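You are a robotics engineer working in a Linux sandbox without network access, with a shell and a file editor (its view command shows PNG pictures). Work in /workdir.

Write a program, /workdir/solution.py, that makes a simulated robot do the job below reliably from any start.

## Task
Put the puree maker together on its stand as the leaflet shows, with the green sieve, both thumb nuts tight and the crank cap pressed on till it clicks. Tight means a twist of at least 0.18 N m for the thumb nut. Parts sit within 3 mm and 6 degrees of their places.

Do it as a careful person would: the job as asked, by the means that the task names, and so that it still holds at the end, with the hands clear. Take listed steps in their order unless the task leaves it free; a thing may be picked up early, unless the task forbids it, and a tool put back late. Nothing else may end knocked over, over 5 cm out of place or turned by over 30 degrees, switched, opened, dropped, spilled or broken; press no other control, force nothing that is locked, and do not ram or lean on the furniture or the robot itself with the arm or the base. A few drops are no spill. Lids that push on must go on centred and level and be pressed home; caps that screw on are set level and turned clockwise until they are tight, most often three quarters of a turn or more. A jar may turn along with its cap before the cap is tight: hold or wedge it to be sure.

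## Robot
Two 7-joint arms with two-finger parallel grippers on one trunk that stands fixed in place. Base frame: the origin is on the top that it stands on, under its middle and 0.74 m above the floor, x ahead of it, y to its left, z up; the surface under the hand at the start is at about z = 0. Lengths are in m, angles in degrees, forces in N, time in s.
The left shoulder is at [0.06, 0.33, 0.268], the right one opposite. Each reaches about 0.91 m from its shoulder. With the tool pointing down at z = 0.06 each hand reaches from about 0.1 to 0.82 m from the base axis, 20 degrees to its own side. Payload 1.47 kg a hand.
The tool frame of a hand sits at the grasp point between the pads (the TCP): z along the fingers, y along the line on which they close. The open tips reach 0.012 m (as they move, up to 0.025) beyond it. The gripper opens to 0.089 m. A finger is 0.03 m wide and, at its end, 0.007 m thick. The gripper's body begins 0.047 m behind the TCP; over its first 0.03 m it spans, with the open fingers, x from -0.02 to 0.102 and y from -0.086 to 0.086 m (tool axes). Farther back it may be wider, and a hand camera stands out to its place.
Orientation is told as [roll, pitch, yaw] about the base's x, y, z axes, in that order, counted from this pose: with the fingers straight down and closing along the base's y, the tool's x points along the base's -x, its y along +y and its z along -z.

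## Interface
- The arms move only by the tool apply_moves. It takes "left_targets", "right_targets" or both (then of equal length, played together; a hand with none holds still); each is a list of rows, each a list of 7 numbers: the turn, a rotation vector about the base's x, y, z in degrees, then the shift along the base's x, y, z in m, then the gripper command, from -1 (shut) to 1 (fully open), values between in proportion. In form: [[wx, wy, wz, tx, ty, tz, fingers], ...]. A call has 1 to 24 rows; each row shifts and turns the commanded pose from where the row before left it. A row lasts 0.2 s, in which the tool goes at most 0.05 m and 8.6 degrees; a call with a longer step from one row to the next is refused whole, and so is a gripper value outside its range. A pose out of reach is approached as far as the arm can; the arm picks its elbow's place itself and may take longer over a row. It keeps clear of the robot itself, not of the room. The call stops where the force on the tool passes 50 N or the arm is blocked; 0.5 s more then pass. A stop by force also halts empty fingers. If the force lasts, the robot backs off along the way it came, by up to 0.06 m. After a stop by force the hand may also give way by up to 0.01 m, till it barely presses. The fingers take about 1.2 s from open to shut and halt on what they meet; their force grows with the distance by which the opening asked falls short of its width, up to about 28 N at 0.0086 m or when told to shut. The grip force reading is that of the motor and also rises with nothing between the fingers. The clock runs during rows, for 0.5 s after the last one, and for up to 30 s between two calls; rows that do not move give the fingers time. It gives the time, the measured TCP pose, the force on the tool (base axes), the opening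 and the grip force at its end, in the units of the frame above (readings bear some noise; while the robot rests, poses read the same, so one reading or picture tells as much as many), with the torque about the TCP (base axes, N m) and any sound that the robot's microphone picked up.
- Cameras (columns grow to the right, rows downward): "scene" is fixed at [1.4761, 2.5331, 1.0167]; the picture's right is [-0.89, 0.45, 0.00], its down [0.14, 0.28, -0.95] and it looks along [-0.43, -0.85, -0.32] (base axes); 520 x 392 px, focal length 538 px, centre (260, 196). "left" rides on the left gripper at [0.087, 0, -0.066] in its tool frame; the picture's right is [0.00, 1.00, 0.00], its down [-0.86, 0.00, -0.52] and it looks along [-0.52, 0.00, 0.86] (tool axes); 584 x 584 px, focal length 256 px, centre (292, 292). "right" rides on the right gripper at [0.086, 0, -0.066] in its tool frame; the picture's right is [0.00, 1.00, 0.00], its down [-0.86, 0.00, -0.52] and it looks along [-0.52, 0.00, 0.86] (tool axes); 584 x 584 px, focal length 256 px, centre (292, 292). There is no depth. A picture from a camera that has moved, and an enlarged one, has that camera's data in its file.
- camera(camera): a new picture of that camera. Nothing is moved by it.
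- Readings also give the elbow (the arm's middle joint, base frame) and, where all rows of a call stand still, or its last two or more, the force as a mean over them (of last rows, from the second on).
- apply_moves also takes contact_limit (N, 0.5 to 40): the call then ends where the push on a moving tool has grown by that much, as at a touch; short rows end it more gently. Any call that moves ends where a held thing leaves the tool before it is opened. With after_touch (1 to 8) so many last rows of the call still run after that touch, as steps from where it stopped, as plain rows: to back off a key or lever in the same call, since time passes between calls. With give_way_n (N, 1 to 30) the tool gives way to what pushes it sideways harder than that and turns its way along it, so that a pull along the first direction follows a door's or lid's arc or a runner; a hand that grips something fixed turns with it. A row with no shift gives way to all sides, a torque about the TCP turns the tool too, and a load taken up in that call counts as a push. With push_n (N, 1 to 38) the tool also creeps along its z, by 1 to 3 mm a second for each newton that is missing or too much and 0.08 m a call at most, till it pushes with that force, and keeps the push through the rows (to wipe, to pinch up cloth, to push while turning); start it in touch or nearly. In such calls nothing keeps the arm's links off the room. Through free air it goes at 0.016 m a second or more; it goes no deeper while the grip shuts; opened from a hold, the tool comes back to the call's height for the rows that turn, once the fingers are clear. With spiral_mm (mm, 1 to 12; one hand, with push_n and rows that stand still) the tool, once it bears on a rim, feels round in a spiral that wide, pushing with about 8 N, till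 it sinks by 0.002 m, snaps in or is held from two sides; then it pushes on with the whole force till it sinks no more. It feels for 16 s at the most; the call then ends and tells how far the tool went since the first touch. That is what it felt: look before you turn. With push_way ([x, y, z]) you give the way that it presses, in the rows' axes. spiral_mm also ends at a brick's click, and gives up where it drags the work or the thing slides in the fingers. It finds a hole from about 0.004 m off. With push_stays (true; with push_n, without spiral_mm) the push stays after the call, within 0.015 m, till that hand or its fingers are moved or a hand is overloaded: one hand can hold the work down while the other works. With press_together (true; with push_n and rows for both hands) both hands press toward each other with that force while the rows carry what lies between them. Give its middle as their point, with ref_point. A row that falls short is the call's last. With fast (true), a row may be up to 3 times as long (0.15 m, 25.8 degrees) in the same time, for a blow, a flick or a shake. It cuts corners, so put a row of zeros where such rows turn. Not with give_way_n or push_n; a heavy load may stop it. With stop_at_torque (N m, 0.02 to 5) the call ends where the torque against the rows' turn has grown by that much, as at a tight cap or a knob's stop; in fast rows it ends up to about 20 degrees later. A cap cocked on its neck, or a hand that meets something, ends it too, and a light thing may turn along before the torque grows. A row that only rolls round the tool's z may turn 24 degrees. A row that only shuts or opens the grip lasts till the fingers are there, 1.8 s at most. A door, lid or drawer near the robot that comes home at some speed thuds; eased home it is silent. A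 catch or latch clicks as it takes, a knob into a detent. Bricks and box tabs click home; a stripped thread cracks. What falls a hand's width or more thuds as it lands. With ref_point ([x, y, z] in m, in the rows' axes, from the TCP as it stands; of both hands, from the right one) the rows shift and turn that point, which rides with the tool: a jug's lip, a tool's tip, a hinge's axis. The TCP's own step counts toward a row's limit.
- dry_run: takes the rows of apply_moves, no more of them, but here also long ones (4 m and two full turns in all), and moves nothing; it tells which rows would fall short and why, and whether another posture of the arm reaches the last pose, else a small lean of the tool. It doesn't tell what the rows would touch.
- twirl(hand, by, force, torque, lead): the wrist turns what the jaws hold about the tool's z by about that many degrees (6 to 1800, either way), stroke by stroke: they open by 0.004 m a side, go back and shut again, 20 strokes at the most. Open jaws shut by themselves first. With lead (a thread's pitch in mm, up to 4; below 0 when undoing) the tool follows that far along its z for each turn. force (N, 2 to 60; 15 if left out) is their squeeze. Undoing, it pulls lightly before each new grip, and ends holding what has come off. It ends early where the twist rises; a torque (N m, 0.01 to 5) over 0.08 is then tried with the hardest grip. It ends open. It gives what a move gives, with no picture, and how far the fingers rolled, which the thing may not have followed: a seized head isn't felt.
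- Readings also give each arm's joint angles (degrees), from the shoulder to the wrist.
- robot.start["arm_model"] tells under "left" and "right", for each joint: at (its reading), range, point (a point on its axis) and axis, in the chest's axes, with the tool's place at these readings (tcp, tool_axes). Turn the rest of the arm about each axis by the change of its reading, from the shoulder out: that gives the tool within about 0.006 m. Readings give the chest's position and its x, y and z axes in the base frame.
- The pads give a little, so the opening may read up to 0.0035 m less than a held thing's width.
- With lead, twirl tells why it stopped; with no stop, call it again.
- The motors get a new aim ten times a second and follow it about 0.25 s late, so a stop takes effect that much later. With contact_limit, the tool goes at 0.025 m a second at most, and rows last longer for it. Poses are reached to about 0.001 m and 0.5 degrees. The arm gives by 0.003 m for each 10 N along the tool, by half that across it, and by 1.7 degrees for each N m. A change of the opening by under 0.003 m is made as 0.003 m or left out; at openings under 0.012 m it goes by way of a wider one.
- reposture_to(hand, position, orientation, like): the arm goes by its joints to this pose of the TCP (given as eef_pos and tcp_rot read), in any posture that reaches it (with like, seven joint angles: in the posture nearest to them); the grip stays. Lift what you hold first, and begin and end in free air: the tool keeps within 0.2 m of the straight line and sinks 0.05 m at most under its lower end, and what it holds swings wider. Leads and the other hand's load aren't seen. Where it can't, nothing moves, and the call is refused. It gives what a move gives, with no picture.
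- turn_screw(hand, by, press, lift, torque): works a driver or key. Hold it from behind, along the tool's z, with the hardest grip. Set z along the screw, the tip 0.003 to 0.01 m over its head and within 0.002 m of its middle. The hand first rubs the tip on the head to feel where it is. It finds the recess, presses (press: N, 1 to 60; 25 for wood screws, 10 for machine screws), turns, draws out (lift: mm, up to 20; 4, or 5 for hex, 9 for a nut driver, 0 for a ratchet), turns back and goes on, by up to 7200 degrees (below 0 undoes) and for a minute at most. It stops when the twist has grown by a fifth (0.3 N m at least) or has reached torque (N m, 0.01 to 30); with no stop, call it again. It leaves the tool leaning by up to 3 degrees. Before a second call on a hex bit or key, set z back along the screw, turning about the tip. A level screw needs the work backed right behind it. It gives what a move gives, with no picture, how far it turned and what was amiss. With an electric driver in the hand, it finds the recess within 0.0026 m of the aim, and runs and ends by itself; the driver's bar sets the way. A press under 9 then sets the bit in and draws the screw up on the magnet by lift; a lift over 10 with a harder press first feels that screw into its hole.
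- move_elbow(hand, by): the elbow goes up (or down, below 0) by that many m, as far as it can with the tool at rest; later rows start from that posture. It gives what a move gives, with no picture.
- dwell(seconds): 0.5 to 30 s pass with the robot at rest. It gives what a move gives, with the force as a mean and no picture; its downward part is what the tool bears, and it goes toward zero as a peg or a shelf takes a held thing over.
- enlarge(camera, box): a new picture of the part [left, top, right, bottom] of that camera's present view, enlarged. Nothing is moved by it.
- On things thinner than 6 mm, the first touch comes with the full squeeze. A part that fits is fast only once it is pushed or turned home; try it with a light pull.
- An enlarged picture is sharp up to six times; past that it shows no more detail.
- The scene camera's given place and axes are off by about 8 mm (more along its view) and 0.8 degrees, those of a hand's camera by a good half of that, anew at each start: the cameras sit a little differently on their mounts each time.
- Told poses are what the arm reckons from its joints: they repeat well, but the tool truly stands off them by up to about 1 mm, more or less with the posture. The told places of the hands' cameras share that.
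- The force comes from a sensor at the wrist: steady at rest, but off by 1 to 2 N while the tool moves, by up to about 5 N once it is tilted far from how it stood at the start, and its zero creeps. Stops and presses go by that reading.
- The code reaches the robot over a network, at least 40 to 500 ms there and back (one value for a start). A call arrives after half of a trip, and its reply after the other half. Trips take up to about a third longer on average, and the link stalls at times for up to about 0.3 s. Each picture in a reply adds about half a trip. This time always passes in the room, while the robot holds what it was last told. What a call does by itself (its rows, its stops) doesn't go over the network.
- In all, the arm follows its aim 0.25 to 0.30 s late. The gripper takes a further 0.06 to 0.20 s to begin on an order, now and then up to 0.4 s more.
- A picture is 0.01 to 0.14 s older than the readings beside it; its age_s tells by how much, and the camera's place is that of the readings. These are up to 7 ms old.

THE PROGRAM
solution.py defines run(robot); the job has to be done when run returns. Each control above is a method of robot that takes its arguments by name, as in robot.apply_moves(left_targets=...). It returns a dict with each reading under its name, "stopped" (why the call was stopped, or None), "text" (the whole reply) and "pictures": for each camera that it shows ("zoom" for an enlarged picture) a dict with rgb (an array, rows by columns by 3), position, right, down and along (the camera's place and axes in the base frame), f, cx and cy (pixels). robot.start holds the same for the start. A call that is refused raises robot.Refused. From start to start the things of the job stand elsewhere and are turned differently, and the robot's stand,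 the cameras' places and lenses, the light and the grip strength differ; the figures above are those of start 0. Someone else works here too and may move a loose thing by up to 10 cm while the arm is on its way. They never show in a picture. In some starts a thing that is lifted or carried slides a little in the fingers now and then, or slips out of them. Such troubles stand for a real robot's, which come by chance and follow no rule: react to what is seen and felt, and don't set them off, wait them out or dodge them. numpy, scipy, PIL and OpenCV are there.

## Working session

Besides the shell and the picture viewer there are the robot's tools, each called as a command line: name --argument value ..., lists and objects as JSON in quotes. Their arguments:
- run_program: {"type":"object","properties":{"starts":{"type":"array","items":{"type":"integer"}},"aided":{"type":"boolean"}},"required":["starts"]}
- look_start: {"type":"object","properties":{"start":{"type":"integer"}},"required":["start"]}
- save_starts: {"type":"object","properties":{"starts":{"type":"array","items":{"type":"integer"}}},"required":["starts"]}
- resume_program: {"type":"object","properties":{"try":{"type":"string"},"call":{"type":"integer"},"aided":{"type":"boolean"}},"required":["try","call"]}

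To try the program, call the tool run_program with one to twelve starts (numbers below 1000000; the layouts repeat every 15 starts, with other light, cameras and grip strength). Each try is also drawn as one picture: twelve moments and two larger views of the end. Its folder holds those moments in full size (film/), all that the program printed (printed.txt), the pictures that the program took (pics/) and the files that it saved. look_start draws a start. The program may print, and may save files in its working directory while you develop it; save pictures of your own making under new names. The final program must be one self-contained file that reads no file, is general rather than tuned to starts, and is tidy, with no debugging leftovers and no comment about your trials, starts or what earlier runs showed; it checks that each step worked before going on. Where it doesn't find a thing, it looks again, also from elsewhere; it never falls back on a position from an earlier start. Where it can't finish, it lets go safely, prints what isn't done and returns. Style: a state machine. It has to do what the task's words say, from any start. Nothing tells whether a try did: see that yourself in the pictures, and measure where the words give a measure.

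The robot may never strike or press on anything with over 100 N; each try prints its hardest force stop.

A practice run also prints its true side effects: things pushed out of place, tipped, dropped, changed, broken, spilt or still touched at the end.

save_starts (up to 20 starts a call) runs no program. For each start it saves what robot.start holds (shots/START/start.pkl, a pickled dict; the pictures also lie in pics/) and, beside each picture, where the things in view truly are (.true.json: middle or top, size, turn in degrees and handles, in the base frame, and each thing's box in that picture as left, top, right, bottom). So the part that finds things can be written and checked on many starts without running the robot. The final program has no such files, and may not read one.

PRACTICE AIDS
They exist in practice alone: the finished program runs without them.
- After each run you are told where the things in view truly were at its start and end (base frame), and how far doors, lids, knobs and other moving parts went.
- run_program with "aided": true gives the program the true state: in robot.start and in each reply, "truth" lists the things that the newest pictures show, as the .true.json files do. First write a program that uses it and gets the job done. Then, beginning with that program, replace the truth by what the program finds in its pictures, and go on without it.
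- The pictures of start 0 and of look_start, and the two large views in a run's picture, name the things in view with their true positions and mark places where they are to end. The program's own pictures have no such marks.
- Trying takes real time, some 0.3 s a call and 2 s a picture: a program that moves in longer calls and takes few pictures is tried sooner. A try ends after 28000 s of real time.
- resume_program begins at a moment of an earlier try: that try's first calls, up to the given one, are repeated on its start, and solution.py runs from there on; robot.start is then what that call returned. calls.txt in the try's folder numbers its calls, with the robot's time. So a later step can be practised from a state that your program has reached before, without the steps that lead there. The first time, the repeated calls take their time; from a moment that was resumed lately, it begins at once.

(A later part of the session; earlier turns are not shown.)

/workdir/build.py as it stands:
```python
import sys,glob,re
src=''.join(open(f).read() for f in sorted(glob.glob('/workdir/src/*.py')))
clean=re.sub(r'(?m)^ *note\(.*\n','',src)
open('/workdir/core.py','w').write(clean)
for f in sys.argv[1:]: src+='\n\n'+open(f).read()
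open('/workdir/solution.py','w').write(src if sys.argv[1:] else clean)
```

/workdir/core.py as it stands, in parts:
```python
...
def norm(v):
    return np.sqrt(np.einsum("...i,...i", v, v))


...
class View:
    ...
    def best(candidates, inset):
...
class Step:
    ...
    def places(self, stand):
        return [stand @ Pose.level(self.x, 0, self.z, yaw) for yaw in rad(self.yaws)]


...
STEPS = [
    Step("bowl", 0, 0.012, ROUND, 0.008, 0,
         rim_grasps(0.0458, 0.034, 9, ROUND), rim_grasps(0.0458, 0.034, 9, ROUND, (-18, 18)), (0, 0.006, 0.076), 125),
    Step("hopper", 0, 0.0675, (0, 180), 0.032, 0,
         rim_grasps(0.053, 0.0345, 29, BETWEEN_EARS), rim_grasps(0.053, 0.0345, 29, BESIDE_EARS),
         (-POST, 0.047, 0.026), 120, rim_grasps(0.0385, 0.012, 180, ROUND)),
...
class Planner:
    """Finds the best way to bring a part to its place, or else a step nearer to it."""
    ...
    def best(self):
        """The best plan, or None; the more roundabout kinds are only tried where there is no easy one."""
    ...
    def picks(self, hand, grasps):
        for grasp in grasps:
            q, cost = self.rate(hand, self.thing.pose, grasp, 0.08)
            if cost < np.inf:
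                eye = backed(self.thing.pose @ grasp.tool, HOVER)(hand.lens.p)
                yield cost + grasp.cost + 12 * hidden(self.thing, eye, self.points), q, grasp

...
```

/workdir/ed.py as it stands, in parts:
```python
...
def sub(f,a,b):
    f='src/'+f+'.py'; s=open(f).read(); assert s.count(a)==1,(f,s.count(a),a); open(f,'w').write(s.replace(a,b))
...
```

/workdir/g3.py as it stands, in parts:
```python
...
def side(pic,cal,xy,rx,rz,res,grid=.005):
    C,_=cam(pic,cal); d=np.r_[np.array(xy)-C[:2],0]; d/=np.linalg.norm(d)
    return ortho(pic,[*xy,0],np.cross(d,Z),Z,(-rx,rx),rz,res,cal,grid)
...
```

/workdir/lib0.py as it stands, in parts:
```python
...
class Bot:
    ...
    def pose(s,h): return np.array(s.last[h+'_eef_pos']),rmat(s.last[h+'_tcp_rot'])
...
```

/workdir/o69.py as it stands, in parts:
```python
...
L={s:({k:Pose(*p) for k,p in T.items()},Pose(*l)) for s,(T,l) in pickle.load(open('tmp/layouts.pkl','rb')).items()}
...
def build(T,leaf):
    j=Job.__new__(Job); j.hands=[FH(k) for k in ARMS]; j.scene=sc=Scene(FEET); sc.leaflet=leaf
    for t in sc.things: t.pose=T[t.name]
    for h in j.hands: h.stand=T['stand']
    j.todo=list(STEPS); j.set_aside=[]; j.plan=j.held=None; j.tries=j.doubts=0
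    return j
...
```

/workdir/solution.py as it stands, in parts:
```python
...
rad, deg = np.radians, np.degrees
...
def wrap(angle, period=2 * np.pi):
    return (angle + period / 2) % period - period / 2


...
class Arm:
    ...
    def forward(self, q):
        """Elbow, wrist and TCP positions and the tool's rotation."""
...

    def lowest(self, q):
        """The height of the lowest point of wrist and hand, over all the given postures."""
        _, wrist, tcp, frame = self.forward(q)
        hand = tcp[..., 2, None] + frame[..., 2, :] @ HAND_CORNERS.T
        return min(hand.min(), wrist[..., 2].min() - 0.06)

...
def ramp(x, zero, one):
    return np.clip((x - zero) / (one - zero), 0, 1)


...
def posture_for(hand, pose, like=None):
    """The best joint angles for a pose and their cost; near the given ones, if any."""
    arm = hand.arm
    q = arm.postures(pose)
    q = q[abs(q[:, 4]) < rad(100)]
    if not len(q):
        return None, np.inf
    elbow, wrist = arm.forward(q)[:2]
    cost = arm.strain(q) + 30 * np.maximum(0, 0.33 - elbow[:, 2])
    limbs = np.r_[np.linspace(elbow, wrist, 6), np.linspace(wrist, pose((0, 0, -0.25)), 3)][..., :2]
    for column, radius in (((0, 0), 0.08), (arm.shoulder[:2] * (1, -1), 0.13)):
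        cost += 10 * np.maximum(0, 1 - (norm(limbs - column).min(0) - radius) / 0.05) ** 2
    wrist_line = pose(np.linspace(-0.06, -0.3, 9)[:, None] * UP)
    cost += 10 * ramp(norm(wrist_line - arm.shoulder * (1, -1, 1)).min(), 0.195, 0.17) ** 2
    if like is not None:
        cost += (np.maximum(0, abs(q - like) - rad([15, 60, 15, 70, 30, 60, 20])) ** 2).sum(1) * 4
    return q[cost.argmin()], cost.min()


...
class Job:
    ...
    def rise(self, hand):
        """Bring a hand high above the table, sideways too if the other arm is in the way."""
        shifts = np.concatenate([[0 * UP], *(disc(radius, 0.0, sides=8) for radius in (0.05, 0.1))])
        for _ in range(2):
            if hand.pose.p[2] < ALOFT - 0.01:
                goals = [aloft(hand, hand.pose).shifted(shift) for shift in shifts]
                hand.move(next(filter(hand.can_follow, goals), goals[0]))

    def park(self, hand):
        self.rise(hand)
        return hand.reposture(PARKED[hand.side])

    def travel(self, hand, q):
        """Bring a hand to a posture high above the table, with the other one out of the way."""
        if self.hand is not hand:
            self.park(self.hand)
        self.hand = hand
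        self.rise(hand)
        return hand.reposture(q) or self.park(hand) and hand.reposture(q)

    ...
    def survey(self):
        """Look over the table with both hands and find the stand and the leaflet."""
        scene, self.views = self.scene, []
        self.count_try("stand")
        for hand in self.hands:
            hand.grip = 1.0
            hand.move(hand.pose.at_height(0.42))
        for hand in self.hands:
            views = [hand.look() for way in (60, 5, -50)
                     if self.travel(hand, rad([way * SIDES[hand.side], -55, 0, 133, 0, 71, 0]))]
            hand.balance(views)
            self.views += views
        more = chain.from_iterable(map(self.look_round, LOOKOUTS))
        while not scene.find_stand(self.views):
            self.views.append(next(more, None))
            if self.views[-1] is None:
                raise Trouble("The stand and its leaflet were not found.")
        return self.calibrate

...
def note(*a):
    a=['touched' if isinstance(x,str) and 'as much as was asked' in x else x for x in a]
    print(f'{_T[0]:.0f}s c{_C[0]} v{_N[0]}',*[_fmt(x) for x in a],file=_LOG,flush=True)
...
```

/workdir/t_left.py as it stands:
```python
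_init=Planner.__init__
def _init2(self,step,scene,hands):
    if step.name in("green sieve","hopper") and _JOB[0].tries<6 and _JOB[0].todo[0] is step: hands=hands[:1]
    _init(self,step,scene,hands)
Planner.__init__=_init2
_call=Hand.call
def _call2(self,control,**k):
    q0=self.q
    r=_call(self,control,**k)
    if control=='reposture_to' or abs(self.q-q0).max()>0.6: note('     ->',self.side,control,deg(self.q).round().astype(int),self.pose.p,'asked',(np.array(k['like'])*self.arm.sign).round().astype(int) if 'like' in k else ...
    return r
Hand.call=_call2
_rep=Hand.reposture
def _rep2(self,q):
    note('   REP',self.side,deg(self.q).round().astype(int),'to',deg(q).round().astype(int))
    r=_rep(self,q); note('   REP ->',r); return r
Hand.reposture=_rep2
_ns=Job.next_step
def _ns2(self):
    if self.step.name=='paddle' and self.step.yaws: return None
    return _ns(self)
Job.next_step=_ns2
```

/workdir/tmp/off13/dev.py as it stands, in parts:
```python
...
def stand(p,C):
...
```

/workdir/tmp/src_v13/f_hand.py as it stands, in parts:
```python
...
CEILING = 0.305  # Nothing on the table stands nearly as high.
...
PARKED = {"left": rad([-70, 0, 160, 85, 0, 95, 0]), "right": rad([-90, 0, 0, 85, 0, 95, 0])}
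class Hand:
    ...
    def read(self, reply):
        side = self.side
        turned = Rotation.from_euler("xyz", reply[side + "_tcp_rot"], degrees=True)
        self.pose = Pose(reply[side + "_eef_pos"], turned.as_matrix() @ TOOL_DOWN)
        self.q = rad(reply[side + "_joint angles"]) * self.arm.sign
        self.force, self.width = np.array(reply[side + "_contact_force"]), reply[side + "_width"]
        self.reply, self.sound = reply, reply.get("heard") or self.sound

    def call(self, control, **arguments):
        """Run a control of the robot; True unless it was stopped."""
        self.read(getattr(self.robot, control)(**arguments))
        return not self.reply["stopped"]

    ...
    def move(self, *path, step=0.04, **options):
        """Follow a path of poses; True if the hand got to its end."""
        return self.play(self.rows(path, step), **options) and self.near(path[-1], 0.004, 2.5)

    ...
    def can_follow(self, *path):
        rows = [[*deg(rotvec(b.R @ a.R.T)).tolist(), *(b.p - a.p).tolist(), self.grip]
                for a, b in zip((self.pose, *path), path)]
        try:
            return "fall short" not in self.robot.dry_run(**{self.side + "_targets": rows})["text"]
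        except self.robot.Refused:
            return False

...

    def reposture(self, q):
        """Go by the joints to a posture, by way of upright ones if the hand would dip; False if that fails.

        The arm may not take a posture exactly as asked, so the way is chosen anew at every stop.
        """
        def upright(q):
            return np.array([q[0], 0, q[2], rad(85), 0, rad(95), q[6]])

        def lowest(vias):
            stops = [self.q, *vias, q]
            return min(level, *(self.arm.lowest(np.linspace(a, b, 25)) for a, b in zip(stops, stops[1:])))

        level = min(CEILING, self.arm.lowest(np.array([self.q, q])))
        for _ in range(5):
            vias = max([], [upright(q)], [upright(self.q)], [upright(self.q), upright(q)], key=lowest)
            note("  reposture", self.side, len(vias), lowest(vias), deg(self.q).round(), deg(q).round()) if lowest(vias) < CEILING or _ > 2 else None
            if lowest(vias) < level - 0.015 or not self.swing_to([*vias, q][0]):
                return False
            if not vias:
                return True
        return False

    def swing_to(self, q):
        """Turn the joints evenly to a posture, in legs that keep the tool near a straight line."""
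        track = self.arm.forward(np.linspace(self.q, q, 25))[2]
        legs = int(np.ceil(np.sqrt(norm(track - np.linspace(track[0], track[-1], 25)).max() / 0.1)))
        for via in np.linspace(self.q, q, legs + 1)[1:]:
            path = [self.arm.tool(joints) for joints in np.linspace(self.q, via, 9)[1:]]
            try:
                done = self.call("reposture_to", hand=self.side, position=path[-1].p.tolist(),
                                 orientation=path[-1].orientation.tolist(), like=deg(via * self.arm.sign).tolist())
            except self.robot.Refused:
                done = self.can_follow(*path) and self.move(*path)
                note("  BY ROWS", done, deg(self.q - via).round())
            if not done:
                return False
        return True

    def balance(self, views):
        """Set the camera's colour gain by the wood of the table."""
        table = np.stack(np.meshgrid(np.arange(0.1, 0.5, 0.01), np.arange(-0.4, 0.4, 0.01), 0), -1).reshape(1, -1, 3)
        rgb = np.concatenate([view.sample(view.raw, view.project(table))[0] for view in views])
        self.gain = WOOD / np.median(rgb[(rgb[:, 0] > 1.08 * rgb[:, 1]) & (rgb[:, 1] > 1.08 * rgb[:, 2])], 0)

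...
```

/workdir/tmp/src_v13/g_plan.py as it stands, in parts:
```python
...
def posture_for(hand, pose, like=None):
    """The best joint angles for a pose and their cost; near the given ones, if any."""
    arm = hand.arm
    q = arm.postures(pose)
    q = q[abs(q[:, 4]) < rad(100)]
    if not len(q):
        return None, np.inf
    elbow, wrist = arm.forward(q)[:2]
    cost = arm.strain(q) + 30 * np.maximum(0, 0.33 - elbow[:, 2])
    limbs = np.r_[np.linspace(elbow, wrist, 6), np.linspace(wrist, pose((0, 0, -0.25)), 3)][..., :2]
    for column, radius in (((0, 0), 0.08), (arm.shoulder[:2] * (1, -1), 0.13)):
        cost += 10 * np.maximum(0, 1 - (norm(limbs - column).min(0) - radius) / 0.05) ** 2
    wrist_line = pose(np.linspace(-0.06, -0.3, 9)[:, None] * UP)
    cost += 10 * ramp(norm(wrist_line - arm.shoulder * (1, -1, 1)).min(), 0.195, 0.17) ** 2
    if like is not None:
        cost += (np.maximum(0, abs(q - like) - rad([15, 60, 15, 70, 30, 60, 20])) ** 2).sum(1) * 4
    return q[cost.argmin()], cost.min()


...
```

```bash
cd /workdir && for r in 050_start0 050_start1; do echo == $r; grep -c REFUSED runs/$r/log.txt; grep -c "BY ROWS True" runs/$r/log.txt; grep -v "   try\|\* dry" runs/$r/log.txt | grep -B4 -A2 "False [0-9]\|ELBOW\|OTHER\|stopped\|BY ROWS True" | grep -v "^--" | cut -c1-170 | head -70; done; grep -A12 "ITEM 1 " runs/050_start1/log.txt | cut -c1-170 | head -5; sed -n 1,30p runs/050_start1/log.txt | cut -c1-170
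```

```text
== 050_start0
6
1
0s c0 v0 variant 0
25s c10 v0 ITEM 0 left [-46 77 -131 89 74 130 95] stage True 12.9
32s c14 v0 REFUSED reposture_to it found no way there; nothing moved
32s c15 v0   BY ROWS False [1.00 31.0 1.00 -11.0 36.0 12.0 1.00]
32s c15 v0   PARK [-25 64 -114 63 76 121 68] False 2.4
33s c16 v0    * move_elbow  {'left hand out of reach, approached as far as the arm can': 'row 1'}
41s c19 v0   ELBOW [-6 14 -109 76 16 99 82] True
55s c23 v0 ITEM 1 left [-44 76 -131 89 73 130 155] stage True 14.2
61s c27 v0 REFUSED reposture_to it found no way there; nothing moved
61s c28 v0   BY ROWS False [1.00 30.0 1.00 -11.0 35.0 12.0 1.00]
61s c28 v0   PARK [-25 63 -111 63 73 120 114] False 2.4
62s c29 v0    * move_elbow  {'left hand out of reach, approached as far as the arm can': 'row 1'}
71s c32 v0   ELBOW [-8 13 -104 76 15 99 128] True
74s c33 v0 ITEM 2 left [15 5 45 95 -3 128 0] stage True 2.7
86s c38 v0   PARK [7 5 56 116 -41 135 148] True 6.1
331s c143 v0 ITEM 18 left [-43 -71 -25 134 -26 112 140] stage True 5.3
344s c148 v0   PARK [-2 -44 -20 129 -14 93 117] True 8.8
354s c151 v0   reposture right 1 0.30 [-42.0 0.00 13.0 85.0 -0.00 95.0 150.0] [78.0 34.0 -108.0 97.0 33.0 93.0 150.0]
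357s c152 v0   reposture right 1 0.30 [-42.0 0.00 13.0 85.0 -0.00 95.0 150.0] [78.0 34.0 -108.0 97.0 33.0 93.0 150.0]
360s c153 v0 ITEM 19 right [78 34 -108 97 33 93 150] stage False 16.1
364s c154 v0   PARK [-42 0 13 85 0 95 150] True 3.8
369s c156 v0 ITEM 20 left [-64 17 14 78 4 75 -40] stage True 5.5
789s c336 v0   PARK [-52 22 -19 68 7 91 -98] True 5.2
795s c338 v0 ITEM 48 right [86 -22 -6 116 -2 86 -55] stage True 6.3
805s c342 v0   PARK [79 -5 -14 101 -1 84 -93] True 6.7
809s c345 v0 REFUSED reposture_to it found no way there; nothing moved
813s c347 v0   BY ROWS True [-80.0 -0.00 80.0 0.00 0.00 0.00 -0.00]
813s c348 v0 REFUSED reposture_to it found no way there; nothing moved
813s c349 v0   BY ROWS False [-80.0 -38.0 80.0 23.0 -36.0 -5.0 -0.00]
813s c349 v0 ITEM 49 left [-36 38 -69 62 36 100 155] stage False 8.8
822s c352 v0   PARK [-116 0 11 85 0 95 154] True 8.7
826s c354 v0 ITEM 50 right [31 26 21 64 15 110 55] stage True 4.0
1010s c436 v0 ITEM 62 right [0 19 97 95 -6 91 -105] stage True 7.0
1021s c441 v0   PARK [-46 33 119 108 -16 85 -73] True 7.1
1025s c444 v0 REFUSED reposture_to it found no way there; nothing moved
1025s c445 v0   BY ROWS False [54.0 0.00 20.0 -0.00 -0.00 0.00 -2.0]
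1025s c445 v0 ITEM 63 left [-155 -52 23 130 20 124 5] stage False 3.4
1029s c447 v0   PARK [-101 0 43 85 0 95 3] True 4.7
1036s c449 v0 ITEM 64 right [-82 34 59 75 1 140 -145] stage True 6.9
1043s c452 v0   reposture right 0 0.30 [-17.0 12.0 62.0 105.0 51.0 77.0 74.0] [-90.0 0.00 0.00 85.0 0.00 95.0 0.00]
1046s c454 v0   PARK [-17 12 62 105 51 77 74] True 3.2
1049s c457 v0 REFUSED reposture_to it found no way there; nothing moved
1049s c458 v0   BY ROWS False [18.0 -8.0 37.0 7.0 0.00 1.00 -45.0]
1049s c458 v0 ITEM 65 left [-72 24 -3 64 1 92 135] stage False 3.5
1053s c460 v0   PARK [-55 16 34 71 1 93 90] True 4.1
1058s c462 v0 ITEM 66 left [-77 9 55 92 20 96 65] stage True 4.2
1070s c467 v0   PARK [-67 53 87 84 5 116 -104] True 4.4
1083s c470 v0   reposture left 1 0.30 [-114.0 -0.00 130.0 85.0 -0.00 95.0 140.0] [47.0 41.0 -32.0 54.0 -14.0 143.0 140.0]
1087s c471 v0   reposture left 1 0.30 [-114.0 -0.00 130.0 85.0 -0.00 95.0 140.0] [47.0 41.0 -32.0 54.0 -14.0 143.0 140.0]
1091s c472 v0 ITEM 67 left [47 41 -32 54 -14 143 140] stage False 20.6
1094s c473 v0   PARK [-114 0 130 85 0 95 140] True 3.6
1099s c475 v0 ITEM 68 right [22 -34 3 125 2 88 10] stage True 4.3
== 050_start1
1
1
0s c0 v0 variant 1
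12s c6 v0 ITEM 0 left [-46 77 -131 89 74 130 95] stage False 0.00
14s c7 v0   PARK [-33 0 123 85 0 95 0] True 1.5
14s c7 v0 ITEM 1 left [-44 76 -131 89 73 130 155] stage False 0.00
15s c8 v0   PARK [-33 0 123 85 0 95 0] True 1.5
18s c9 v0 ITEM 2 left [15 5 45 95 -3 128 0] stage True 2.5
259s c111 v0 ITEM 17 left [-107 -42 41 119 34 101 140] stage True 7.8
275s c117 v0   PARK [-22 -52 3 137 -3 87 -49] True 7.8
280s c119 v0 ITEM 18 left [-43 -71 -25 134 -26 112 140] stage True 4.6
292s c124 v0   PARK [-2 -43 -20 128 -14 93 118] True 8.7
309s c130 v0 ITEM 19 right [78 34 -108 97 33 93 150] stage False 17.0
314s c132 v0   PARK [-22 0 23 85 0 95 150] True 5.6
320s c134 v0 ITEM 20 left [-64 17 14 78 4 75 -40] stage True 5.0
744s c310 v0 ITEM 47 left [-44 30 -9 55 4 95 -135] stage True 5.3
753s c314 v0   PARK [-52 22 -18 68 7 90 -98] True 5.3
758s c316 v0 ITEM 48 right [86 -22 -6 116 -2 86 -55] stage True 5.0
766s c320 v0   PARK [80 -6 -15 101 -2 84 -93] True 5.4
782s c326 v0 ITEM 49 left [-36 38 -69 62 36 100 155] stage False 16.0
789s c328 v0   PARK [-96 0 24 85 0 95 155] True 6.8
793s c330 v0 ITEM 50 right [31 26 21 64 15 110 55] stage True 4.1
1014s c425 v0   PARK [-92 -54 58 104 30 126 -40] True 4.8
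1020s c427 v0 ITEM 64 right [-82 34 59 75 1 140 -145] stage True 5.7
1032s c433 v0   PARK [-19 13 65 105 50 76 74] True 6.0
1037s c436 v0 REFUSED reposture_to it found no way there; nothing moved
1041s c438 v0   BY ROWS True [-7.0 -0.00 11.0 0.00 -4.0 0.00 2.0]
1041s c438 v0 ITEM 65 left [-72 24 -3 64 1 92 135] stage True 8.9
1048s c442 v0   PARK [-80 24 8 64 -4 93 137] True 6.8
1053s c444 v0 ITEM 66 left [-77 9 55 92 20 96 65] stage True 4.6
1066s c449 v0   PARK [-67 54 88 84 4 116 -103] True 4.6
1083s c454 v0 ITEM 67 left [47 41 -32 54 -14 143 140] stage False 17.4
1087s c455 v0   PARK [-70 0 102 85 0 95 140] True 3.7
1092s c457 v0 ITEM 68 right [22 -34 3 125 2 88 10] stage True 4.6
14s c7 v0 ITEM 1 left [-44 76 -131 89 73 130 155] stage False 0.00
14s c7 v0     try 0 0.30 [-33 0 123 85 0 95 0] [-70 0 160 85 0 95 0]
15s c8 v0   PARK [-33 0 123 85 0 95 0] True 1.5
15s c8 v0     try 0 0.30 [-33 0 123 85 0 95 0] [15 5 45 95 -3 128 0]
18s c9 v0 ITEM 2 left [15 5 45 95 -3 128 0] stage True 2.5
0s c0 v0 variant 1
2s c2 v0     try 0 0.30 [-46 -3 -8 89 0 94 126] [-70 0 160 85 0 95 0]
7s c4 v0     try 0 0.30 [80 -58 -34 114 -31 115 -134] [-90 0 0 85 0 95 0]
12s c6 v0     try 1 0.26 [-33 0 123 85 0 95 0] [-46 0 -44 85 0 95 95]
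12s c6 v0     try 2 0.26 [-33 0 123 85 0 95 0] [-33 0 123 85 0 95 0]
12s c6 v0     try 0 0.06 [-33 0 123 85 0 95 0] [-46 77 -131 89 74 130 95]
12s c6 v0     try 1 0.06 [-33 0 123 85 0 95 0] [-33 0 123 85 0 95 0]
12s c6 v0 ITEM 0 left [-46 77 -131 89 74 130 95] stage False 0.00
12s c6 v0     try 0 0.30 [-33 0 123 85 0 95 0] [-70 0 160 85 0 95 0]
14s c7 v0   PARK [-33 0 123 85 0 95 0] True 1.5
14s c7 v0     try 1 0.28 [-33 0 123 85 0 95 0] [-44 0 -44 85 0 95 155]
14s c7 v0     try 2 0.28 [-33 0 123 85 0 95 0] [-33 0 123 85 0 95 0]
14s c7 v0     try 0 0.05 [-33 0 123 85 0 95 0] [-44 76 -131 89 73 130 155]
14s c7 v0     try 1 0.05 [-33 0 123 85 0 95 0] [-33 0 123 85 0 95 0]
14s c7 v0 ITEM 1 left [-44 76 -131 89 73 130 155] stage False 0.00
14s c7 v0     try 0 0.30 [-33 0 123 85 0 95 0] [-70 0 160 85 0 95 0]
15s c8 v0   PARK [-33 0 123 85 0 95 0] True 1.5
15s c8 v0     try 0 0.30 [-33 0 123 85 0 95 0] [15 5 45 95 -3 128 0]
18s c9 v0 ITEM 2 left [15 5 45 95 -3 128 0] stage True 2.5
25s c12 v0     try 1 0.30 [8 4 54 116 -41 135 148] [8 0 52 85 0 95 148]
26s c13 v0     try 0 0.30 [9 1 52 84 0 96 148] [-70 0 160 85 0 95 0]
30s c14 v0   PARK [8 4 54 116 -41 135 148] True 5.5
30s c14 v0     try 0 0.30 [26 0 64 85 0 95 0] [-14 -73 -26 133 -28 115 -35]
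35s c16 v0 ITEM 3 left [-14 -73 -26 133 -28 115 -35] stage True 5.2
39s c18 v0     try 1 0.30 [18 -42 -26 126 -17 93 -47] [18 0 -49 85 0 95 -47]
42s c19 v0     try 0 0.30 [17 0 -48 85 0 95 -48] [-70 0 160 85 0 95 0]
49s c21 v0   PARK [18 -42 -26 126 -17 93 -47] True 9.8
49s c21 v0     try 0 0.30 [-81 0 -9 85 0 95 0] [13 -7 0 103 0 84 -5]
54s c23 v0 ITEM 4 right [13 -7 0 103 0 84 -5] stage True 5.2
58s c25 v0     try 0 0.30 [28 -38 2 128 1 90 -60] [-90 0 0 85 0 95 0]
```

```bash
cd /workdir && cat > tmp/e2.py <<'EOF'
from ed import *
s=open('src/f_hand.py').read()
a=s.index('    def reposture(self, q):'); b=s.index('    def swing_to(self, q):')
s=s[:a]+'''    def reposture(self, q):
        """Go by the joints to a posture, by way of upright ones if the hand would dip or the robot is in the way.

        The arm may not take a posture exactly as asked, so the way is chosen anew at every stop.  False if it fails.
        """
        def lowest(vias):
            stops = [self.q, *vias, q]
            return min(level, *(self.arm.lowest(np.linspace(a, b, 25)) for a, b in zip(stops, stops[1:])))

        level = min(CEILING, self.arm.lowest(np.array([self.q, q])))
        for _ in range(5):
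            here, there = self.arm.upright(self.q), self.arm.upright(q)
            for vias in sorted([[], [there], [here], [here, there]], key=lowest, reverse=True):
                note("  reposture", self.side, len(vias), lowest(vias), deg(self.q).round(), deg(q).round()) if lowest(vias) < CEILING or _ > 2 else None
                if lowest(vias) > level - 0.015 and self.swing_to([*vias, q][0]):
                    break
            else:
                return False
            if not vias:
                return True
        return False

'''+s[b:]
open('src/f_hand.py','w').write(s)
sub('f_hand','done = self.can_follow(*path) and self.move(*path)','done = self.can_follow(*path) and self.move(*path, contact_limit=15)')
sub('b_kin','''    def lowest(self, q):''','''    def upright(self, q):
        """A posture like the given one with the upper arm upright, and the hand high up on the same side."""
        x, y, _ = self.forward(q)[1] - self.shoulder
        return np.array([q[0], 0, q[2] + wrap(np.arctan2(y, x) - q[0] - q[2]), rad(85), 0, rad(95), q[6]])

    def lowest(self, q):''')
sub('g_plan','''    limbs = np.r_[np.linspace(elbow, wrist, 6), np.linspace(wrist, pose((0, 0, -0.25)), 3)][..., :2]
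''','''    # The line from the shoulder counts too: an arm that reaches round the mast cannot swing back freely.
    limbs = np.concatenate([np.linspace(wrist, end, 6) for end in (elbow, arm.shoulder, pose((0, 0, -0.25)))])[..., :2]
''')
sub('h_job','''    def park(self, hand):
        self.rise(hand)
        return hand.reposture(PARKED[hand.side])
''','''    def park(self, hand):
        """Bring a hand out to its side, raising the elbow if there is no way at first; False if that fails."""
        self.rise(hand)
        if hand.reposture(PARKED[hand.side]):
            return True
        hand.call("move_elbow", hand=hand.side, by=0.3)
        note("  ELBOW", hand.side, deg(hand.q).round())
        return hand.reposture(PARKED[hand.side])
''')
sub('h_job','''        if self.hand is not hand:
            self.park(self.hand)
''','''        if self.hand is not hand and not self.park(self.hand):
            return False
''')
sub('h_job','''            hand.balance(views)
''','''            if views:
                hand.balance(views)
''')
EOF
PYTHONPATH=. python3 tmp/e2.py && python3 build.py && awk 'length>120' solution.py; export OMP_NUM_THREADS=1; cat o69.py; (python3 o69.py 0 8 > tmp/l1.txt 2>&1 & python3 o69.py 8 15 > tmp/l2.txt 2>&1; wait; cat tmp/l1.txt tmp/l2.txt)
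```

```text
# planner through the whole job on drawn layouts
from rv import *
from multiprocessing import Pool
L={s:({k:Pose(*p) for k,p in T.items()},Pose(*l)) for s,(T,l) in pickle.load(open('tmp/layouts.pkl','rb')).items()}
FEET=[a.shoulder[:2] for a in ARMS.values()]
LOOSE=[s.name for s in STEPS]
def gaps(T,leaf):
    C={k:p(SH[k].cloud)[:,:2] for k,p in T.items()}
    g=min(cKDTree(C[a]).query(C[b])[0].min() for a in LOOSE for b in LOOSE if a<b)
    allc=np.concatenate([C[k] for k in LOOSE])
    return dict(part=g,stand=cKDTree(C['stand']).query(allc)[0].min(),foot=min(norm(allc-f).min() for f in FEET),mast=norm(allc).min(),
        leaf=-leaf.inverse()(np.c_[allc,0*allc[:,0]])[abs(leaf.inverse()(np.c_[allc,0*allc[:,0]])[:,1])<.21][:,0].max(),
        reach=max(min(norm(T[k].p[:2]-f) for f in FEET) for k in LOOSE),back=min(T[k].p[0] for k in LOOSE))
STANCES=[(.3075,.195,-135),(.3,-.188,-45)]*3+[(.23,.205,-90),(.18,.105,-90),(.23,.105,-90),(.18,.205,-90),(.23,.005,-90),(.18,.005,-90),(.28,.105,-90),(.23,-.095,-90)]
def drawn(seed):
    rng=np.random.default_rng(seed); x,y,a=STANCES[seed%len(STANCES)]; st=Pose.level(x,y,0,rad(a))
    rel=lambda s,p:L[s][0]['stand'].inverse()@p
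    leaf=st@Pose.level(rng.uniform(-.1,.11),rng.uniform(.21,.27),0,rad(rng.uniform(82,98)))
    while True:
        T={'stand':st,'crock':st@rel(0,L[0][0]['crock']),'red sieve':st@rel(0,L[0][0]['red sieve'])}
        for k in ['hopper']+[k for k in LOOSE if k!='hopper']:
            for _ in range(300):
                s=rng.integers(15); p=st((rel(s,L[s][0][k]).p+np.r_[rng.normal(0,.035,2),0])); p=Pose.level(p[0],p[1],0,rng.uniform(0,6.28))
                c=p(SH[k].cloud)*(1,1,0); l=leaf.inverse()(c)
                if (min(norm(c[:,:2]-f).min() for f in FEET)>.074 and norm(c).min()>.065 and p.p[0]>0 and not ((l[:,0]>-.02)&(abs(l[:,1])<.23)).any()
                    and (norm(np.maximum(0,abs(st.inverse()(c)[:,:2])-(.09,.04))).min()>.026)
                    and all(cKDTree(q(SH[o].cloud)[:,:2]).query(c[:,:2])[0].min()>.025 and norm(q.p-p.p)>min(.04,SH[o].radius)+.02 and (o not in('hopper','bowl','red sieve','green sieve') or norm(c-q.p).min()>.05) for o,q in T.items() if o!='stand')):
                    T[k]=p; break
        if len(T)==12: return T,leaf
def build(T,leaf):
    j=Job.__new__(Job); j.hands=[FH(k) for k in ARMS]; j.scene=sc=Scene(FEET); sc.leaflet=leaf
    for t in sc.things: t.pose=T[t.name]
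    for h in j.hands: h.stand=T['stand']
    j.todo=list(STEPS); j.set_aside=[]; j.plan=j.held=None; j.tries=j.doubts=0
    return j
def one(seed):
    T,leaf=drawn(seed) if seed>=100 else L[seed]; j=build(T,leaf); sc=j.scene; out=[]; worst=0; t0=time.process_time()
    for h in j.hands:
        o=sc.stand.pose.p-h.arm.shoulder
        cs=[posture_for(h,tool_at(sc.stand.pose.p+z*UP,np.arctan2(o[1],o[0])+np.pi+rad(way)))[1] for way,z in ((-120,.34),(-120,.3),(-40,.21),(40,.3),(120,.21))]
        if max(cs)>12: out.append(f'CAL {h.side} {np.round(cs)}')
    j.todo[:0]=early_steps(j.todo,sc,j.hands); state=j.choose
    try:
        while state:
            if state==j.choose: state=j.choose()
            elif state==j.next_step: state=j.next_step()
            elif state==j.approach:
                p=j.plan; worst=max(worst,p.cost)
                if p.aside or p.cost>9: out.append(f"{j.step.name.split()[-1]} {'rough' if p.grasp.rough else 'aside' if p.aside else ''} {p.cost:.0f}")
                j.thing.pose=p.goal
                if p.aside: state=j.choose if j.step.yaws else j.next_step
                else: j.thing.mounted=True; state=j.next_step
            else: raise Trouble('no plan')
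    except Trouble as e: out.append(f'FAIL {j.step.name} {e}'); worst=99
    return seed,T['stand'].p[:2].round(2).tolist(),round(worst,1),out,round(time.process_time()-t0)
if __name__=='__main__':
    if sys.argv[1]=='gaps':
        for s in range(15): print(s,{k:round(float(v),3) for k,v in gaps(*L[s]).items()})
    else:
        for r in Pool(2).imap(one,range(int(sys.argv[1]),int(sys.argv[2]))): print(*r,flush=True)
0 [0.31, 0.19] 7.5 ['paddle aside 6', 'nut aside 7', 'crank aside 8'] 28
1 [0.3, -0.19] 6.6 ['sieve aside 7', 'cap aside 6'] 24
2 [0.31, 0.19] 6.5 ['bar aside 5', 'crank aside 6'] 16
3 [0.23, 0.2] 9.5 ['nut aside 8', 'bar aside 9'] 21
4 [0.3, -0.19] 7.3 ['nut aside 7'] 12
5 [0.31, 0.19] 8.2 ['nut aside 8', 'cap aside 8', 'nut aside 7'] 19
6 [0.3, -0.19] 6.4 ['nut aside 6'] 13
7 [0.3, -0.19] 8.0 ['nut aside 6', 'cap aside 8'] 22
8 [0.18, 0.1] 8.2 ['bar aside 8'] 22
9 [0.31, 0.19] 7.5 ['crank aside 6', 'nut aside 7', 'cap aside 7'] 24
10 [0.31, 0.19] 7.5 ['nut aside 8'] 11
11 [0.31, 0.2] 7.6 ['nut aside 8'] 14
12 [0.3, -0.19] 8.4 ['nut aside 8', 'nut aside 6'] 17
13 [0.23, 0.11] 6.9 [] 7
14 [0.31, 0.2] 6.6 ['nut aside 5', 'nut aside 7', 'crank aside 5'] 23
```

```bash
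cd /workdir && cat > o83.py <<'EOF'
from o69 import *
import core
T,leaf=L[int(sys.argv[1])]; j=build(T,leaf); sc=j.scene
for st in STEPS:
    if st.name==sys.argv[2]:
        P=Planner(st,sc,j.hands); p=P.best(); print(p.hand.side,p.cost,p.aside,deg(p.pick).round(),deg(p.place).round(),deg(p.stage).round())
        for h in j.hands:
            for c,q,g in sorted(P.picks(h,st.grasps+st.spare),key=lambda x:x[0])[:3]:
                e,w=h.arm.forward(q)[:2]
                print('  ',h.side,round(c,1),g.cost,deg(q).round(),norm(np.linspace(w,h.arm.shoulder,30)[:,:2]).min().round(3),norm(np.linspace(w,e,30)[:,:2]).min().round(3))
        break
    sc[st.name].pose=st.places(sc.stand.pose)[0]
EOF
export OMP_NUM_THREADS=1; python3 o83.py 3 "bridge bar"; cp core.py tmp/core_new.py; cp src/g_plan.py tmp/g_new.py; cp tmp/src_v13/g_plan.py src/g_plan.py; python3 build.py; python3 o83.py 3 "bridge bar"; cp tmp/g_new.py src/g_plan.py; python3 build.py
```

```text
left 6.637074107938017 False [-57. -69. -79. 180. -79.  69. -95.] [ -45.  -46.    3.  169.    3.   58. -135.] [-33. -72. -24. 134. -25. 114. -90.]
   left 4.0 0.0 [-53. -76. -84. 176. -83.  77. -95.] 0.203 0.203
   left 4.0 0.0 [-53. -76. -84. 176. -83.  77.  85.] 0.203 0.203
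   left 5.2 1.3 [-151.  -32.   55.  173.   47.   49.    0.] 0.163 0.163
   right 22.2 0.0 [ 27.  61.  75. 120. -70.  64. 100.] 0.077 0.125
   right 22.2 0.0 [ 27.  61.  75. 120. -70.  64. -80.] 0.077 0.125
   right 26.9 0.0 [ 25.  67.  80. 122. -75.  70. 105.] 0.066 0.11
left 6.637074107938017 False [-57. -69. -79. 180. -79.  69. -95.] [ -45.  -46.    3.  169.    3.   58. -135.] [-33. -72. -24. 134. -25. 114. -90.]
   left 4.0 0.0 [-53. -76. -84. 176. -83.  77. -95.] 0.203 0.203
   left 4.0 0.0 [-53. -76. -84. 176. -83.  77.  85.] 0.203 0.203
   left 5.2 1.3 [-151.  -32.   55.  173.   47.   49.    0.] 0.163 0.163
   right 4.2 0.0 [ 25.  67.  80. 122. -75.  70. -75.] 0.066 0.11
   right 4.2 0.0 [ 25.  67.  80. 122. -75.  70. 105.] 0.066 0.11
   right 6.6 0.0 [ 27.  61.  75. 120. -70.  64. -80.] 0.077 0.125
```

```bash
cd /workdir && cp tmp/src_v13/g_plan.py src/g_plan.py && cat > tmp/e3.py <<'EOF'
from ed import *
sub('g_plan','''    wrist_line = pose(''','''    span = np.linspace(arm.shoulder, wrist, 12)[..., :2]  # An arm that reaches round the mast cannot swing back freely.
    cost += 6 * ramp(norm(span).min(0), 0.1, 0.07)
    wrist_line = pose(''')
EOF
PYTHONPATH=. python3 tmp/e3.py && python3 build.py && awk 'length>120' solution.py; export OMP_NUM_THREADS=1; python3 o69.py 0 15; python3 o83.py 6 "green sieve"
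```

```text
0 [0.31, 0.19] 7.5 ['paddle aside 6', 'nut aside 7', 'crank aside 7'] 27
1 [0.3, -0.19] 6.6 ['sieve aside 7', 'cap aside 6'] 23
2 [0.31, 0.19] 6.5 ['bar aside 5', 'crank aside 6'] 15
3 [0.23, 0.2] 9.5 ['nut aside 8', 'bar aside 9'] 21
4 [0.3, -0.19] 7.3 ['nut aside 7'] 12
5 [0.31, 0.19] 8.2 ['nut aside 8', 'cap aside 8', 'nut aside 7'] 20
6 [0.3, -0.19] 6.4 ['nut aside 6'] 13
7 [0.3, -0.19] 8.0 ['nut aside 6', 'cap aside 8'] 21
8 [0.18, 0.1] 8.2 ['bar aside 8'] 19
9 [0.31, 0.19] 7.5 ['crank aside 6', 'nut aside 7', 'cap aside 7'] 22
10 [0.31, 0.19] 7.5 ['nut aside 8'] 10
11 [0.31, 0.2] 7.6 ['nut aside 8'] 13
12 [0.3, -0.19] 8.4 ['nut aside 8', 'nut aside 6'] 17
13 [0.23, 0.11] 6.9 [] 7
14 [0.31, 0.2] 6.6 ['nut aside 5', 'nut aside 7', 'crank aside 5'] 23
right 5.8057626856672115 False [115. -20.  -2. 173. -14.  38. -25.] [ 36. -15.  -2. 153.  -7.  54. -20.] [103. -42.  10. 129.  -2. 103. -40.]
   left 3.1 2.4 [-33.  36. -55. 128.   9.  33. -90.] 0.104 0.129
   left 3.1 2.4 [-33.  36. -55. 128.   9.  33.  90.] 0.104 0.129
   left 3.2 1.3 [-21.  55. -72. 127.  59.  46.  35.] 0.1 0.128
   right 2.5 2.4 [105. -10.  15. 164. -13.  47. -20.] 0.149 0.149
   right 2.5 2.4 [116. -12.   7. 167. -21.  45. -25.] 0.167 0.167
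   right 2.7 1.3 [115. -20.  -2. 173. -14.  38. -25.] 0.172 0.172
```

```bash
cd /workdir && python3 build.py t_dev.py t_left.py
```

```text
(no output)
```

run_program --starts '[276,291,273,261]'

```text
start 276: the program ran to its end; ended at 426 s after 216 calls; force stops 0; side effects: none; picture: runs/051_start276/film.png
truly, at the start (base frame, m): puree bowl middle [0.395, -0.084, 0.026], turned -130.0 degrees; puree hopper middle [0.238, 0.05, 0.025], turned 146.0 degrees; puree paddle middle [0.49, -0.166, 0.044], turned -110.0 degrees; bridge bar middle [0.354, -0.421, 0.008], turned 13.0 degrees; puree crank middle [0.627, -0.266, 0.02], turned -166.0 degrees; thumb nut middle [0.195, -0.234, 0.009], turned -29.0 degrees; thumb nut middle [0.483, -0.327, 0.009], turned 166.0 degrees; crank cap middle [0.52, -0.466, 0.01], turned -74.0 degrees; leaflet middle [0.535, 0.082, 0.133], turned -39.0 degrees
truly, at the end (base frame, m): puree bowl middle [0.301, -0.188, 0.038], turned -162.0 degrees; puree hopper middle [0.3, -0.188, 0.093], turned 135.0 degrees; fine sieve middle [0.301, -0.188, 0.08], turned 100.0 degrees; puree paddle middle [0.3, -0.187, 0.118], turned -165.0 degrees; bridge bar middle [0.354, -0.421, 0.008], turned 13.0 degrees; puree crank middle [0.627, -0.266, 0.02], turned -166.0 degrees; thumb nut middle [0.116, -0.27, 0.009], turned -29.0 degrees; thumb nut middle [0.483, -0.327, 0.009], turned 166.0 degrees; crank cap middle [0.52, -0.466, 0.01], turned -74.0 degrees
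Not done: paddle, bridge bar, first thumb nut, second thumb nut, crank, crank cap.

start 291: the program ran to its end; ended at 370 s after 226 calls; force stops 0; side effects: none; picture: runs/051_start291/film.png
truly, at the start (base frame, m): puree bowl middle [0.395, -0.084, 0.026], turned -130.0 degrees; puree hopper middle [0.238, 0.05, 0.025], turned 146.0 degrees; fine sieve middle [0.004, -0.141, 0.009], turned 23.0 degrees; puree paddle middle [0.49, -0.166, 0.044], turned -110.0 degrees; bridge bar middle [0.354, -0.421, 0.008], turned 13.0 degrees; puree crank middle [0.627, -0.266, 0.02], turned -166.0 degrees; thumb nut middle [0.195, -0.234, 0.009], turned -29.0 degrees; thumb nut middle [0.483, -0.327, 0.009], turned 166.0 degrees; crank cap middle [0.52, -0.466, 0.01], turned -74.0 degrees; leaflet middle [0.535, 0.082, 0.133], turned -39.0 degrees
truly, at the end (base frame, m): puree bowl middle [0.301, -0.187, 0.038], turned -144.0 degrees; puree hopper middle [0.3, -0.188, 0.093], turned 135.0 degrees; fine sieve middle [0.3, -0.189, 0.08], turned -23.0 degrees; puree paddle middle [0.299, -0.188, 0.118], turned -165.0 degrees; bridge bar middle [0.354, -0.421, 0.008], turned 13.0 degrees; puree crank middle [0.627, -0.266, 0.02], turned -166.0 degrees; thumb nut middle [0.141, -0.039, 0.009], turned -33.0 degrees; thumb nut middle [0.483, -0.327, 0.009], turned 166.0 degrees; crank cap middle [0.52, -0.466, 0.01], turned -74.0 degrees
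Not done: paddle, bridge bar, first thumb nut, second thumb nut, crank, crank cap.

start 273: the program ran to its end; ended at 346 s after 199 calls; force stops 0; side effects: none; picture: runs/051_start273/film.png
truly, at the start (base frame, m): puree bowl middle [0.196, 0.412, 0.026], turned -168.0 degrees; puree hopper middle [0.374, 0.412, 0.025], turned -89.0 degrees; fine sieve middle [0.08, 0.591, 0.009], turned -35.0 degrees; puree paddle middle [0.401, 0.241, 0.044], turned -13.0 degrees; bridge bar middle [0.052, 0.168, 0.008], turned 38.0 degrees; puree crank middle [0.277, -0.106, 0.02], turned 47.0 degrees; thumb nut middle [0.364, 0.164, 0.009], turned -13.0 degrees; thumb nut middle [0.274, 0.066, 0.009], turned 15.0 degrees; crank cap middle [0.136, 0.028, 0.01], turned -124.0 degrees; coarse sieve middle [0.32, 0.615, 0.009], turned -90.0 degrees; leaflet middle [0.589, 0.151, 0.133], turned -94.0 degrees
truly, at the end (base frame, m): puree bowl middle [0.23, 0.205, 0.038], turned 145.0 degrees; puree hopper middle [0.23, 0.205, 0.093], turned -90.0 degrees; fine sieve middle [0.231, 0.206, 0.08], turned -110.0 degrees; puree paddle middle [0.233, 0.206, 0.118], turned 31.0 degrees; bridge bar middle [0.4, -0.18, 0.008], turned 45.0 degrees; puree crank middle [0.277, -0.106, 0.02], turned 47.0 degrees; thumb nut middle [0.364, 0.164, 0.009], turned -13.0 degrees; thumb nut middle [0.22, -0.02, 0.009], turned -20.0 degrees; crank cap middle [0.136, 0.028, 0.01], turned -124.0 degrees
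Not done: paddle, bridge bar, first thumb nut, second thumb nut, crank, crank cap.

start 261: the program ran to its end; ended at 361 s after 227 calls; force stops 0; side effects: none; picture: runs/051_start261/film.png
truly, at the start (base frame, m): puree bowl middle [0.395, -0.084, 0.026], turned -130.0 degrees; puree hopper middle [0.238, 0.05, 0.025], turned 146.0 degrees; fine sieve middle [0.004, -0.141, 0.009], turned 23.0 degrees; puree paddle middle [0.49, -0.166, 0.044], turned -110.0 degrees; bridge bar middle [0.354, -0.421, 0.008], turned 13.0 degrees; puree crank middle [0.627, -0.266, 0.02], turned -166.0 degrees; thumb nut middle [0.195, -0.234, 0.009], turned -29.0 degrees; thumb nut middle [0.483, -0.327, 0.009], turned 166.0 degrees; crank cap middle [0.52, -0.466, 0.01], turned -74.0 degrees; leaflet middle [0.535, 0.082, 0.133], turned -39.0 degrees
truly, at the end (base frame, m): puree bowl middle [0.3, -0.187, 0.038], turned -161.0 degrees; puree hopper middle [0.301, -0.188, 0.093], turned 135.0 degrees; fine sieve middle [0.301, -0.188, 0.08], turned 22.0 degrees; puree paddle middle [0.299, -0.187, 0.118], turned -164.0 degrees; bridge bar middle [0.354, -0.421, 0.008], turned 13.0 degrees; puree crank middle [0.627, -0.266, 0.02], turned -166.0 degrees; thumb nut middle [0.46, -0.262, 0.009], turned -12.0 degrees; thumb nut middle [0.483, -0.327, 0.009], turned 166.0 degrees; crank cap middle [0.52, -0.466, 0.01], turned -74.0 degrees
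Not done: paddle, bridge bar, first thumb nut, second thumb nut, crank, crank cap.
```

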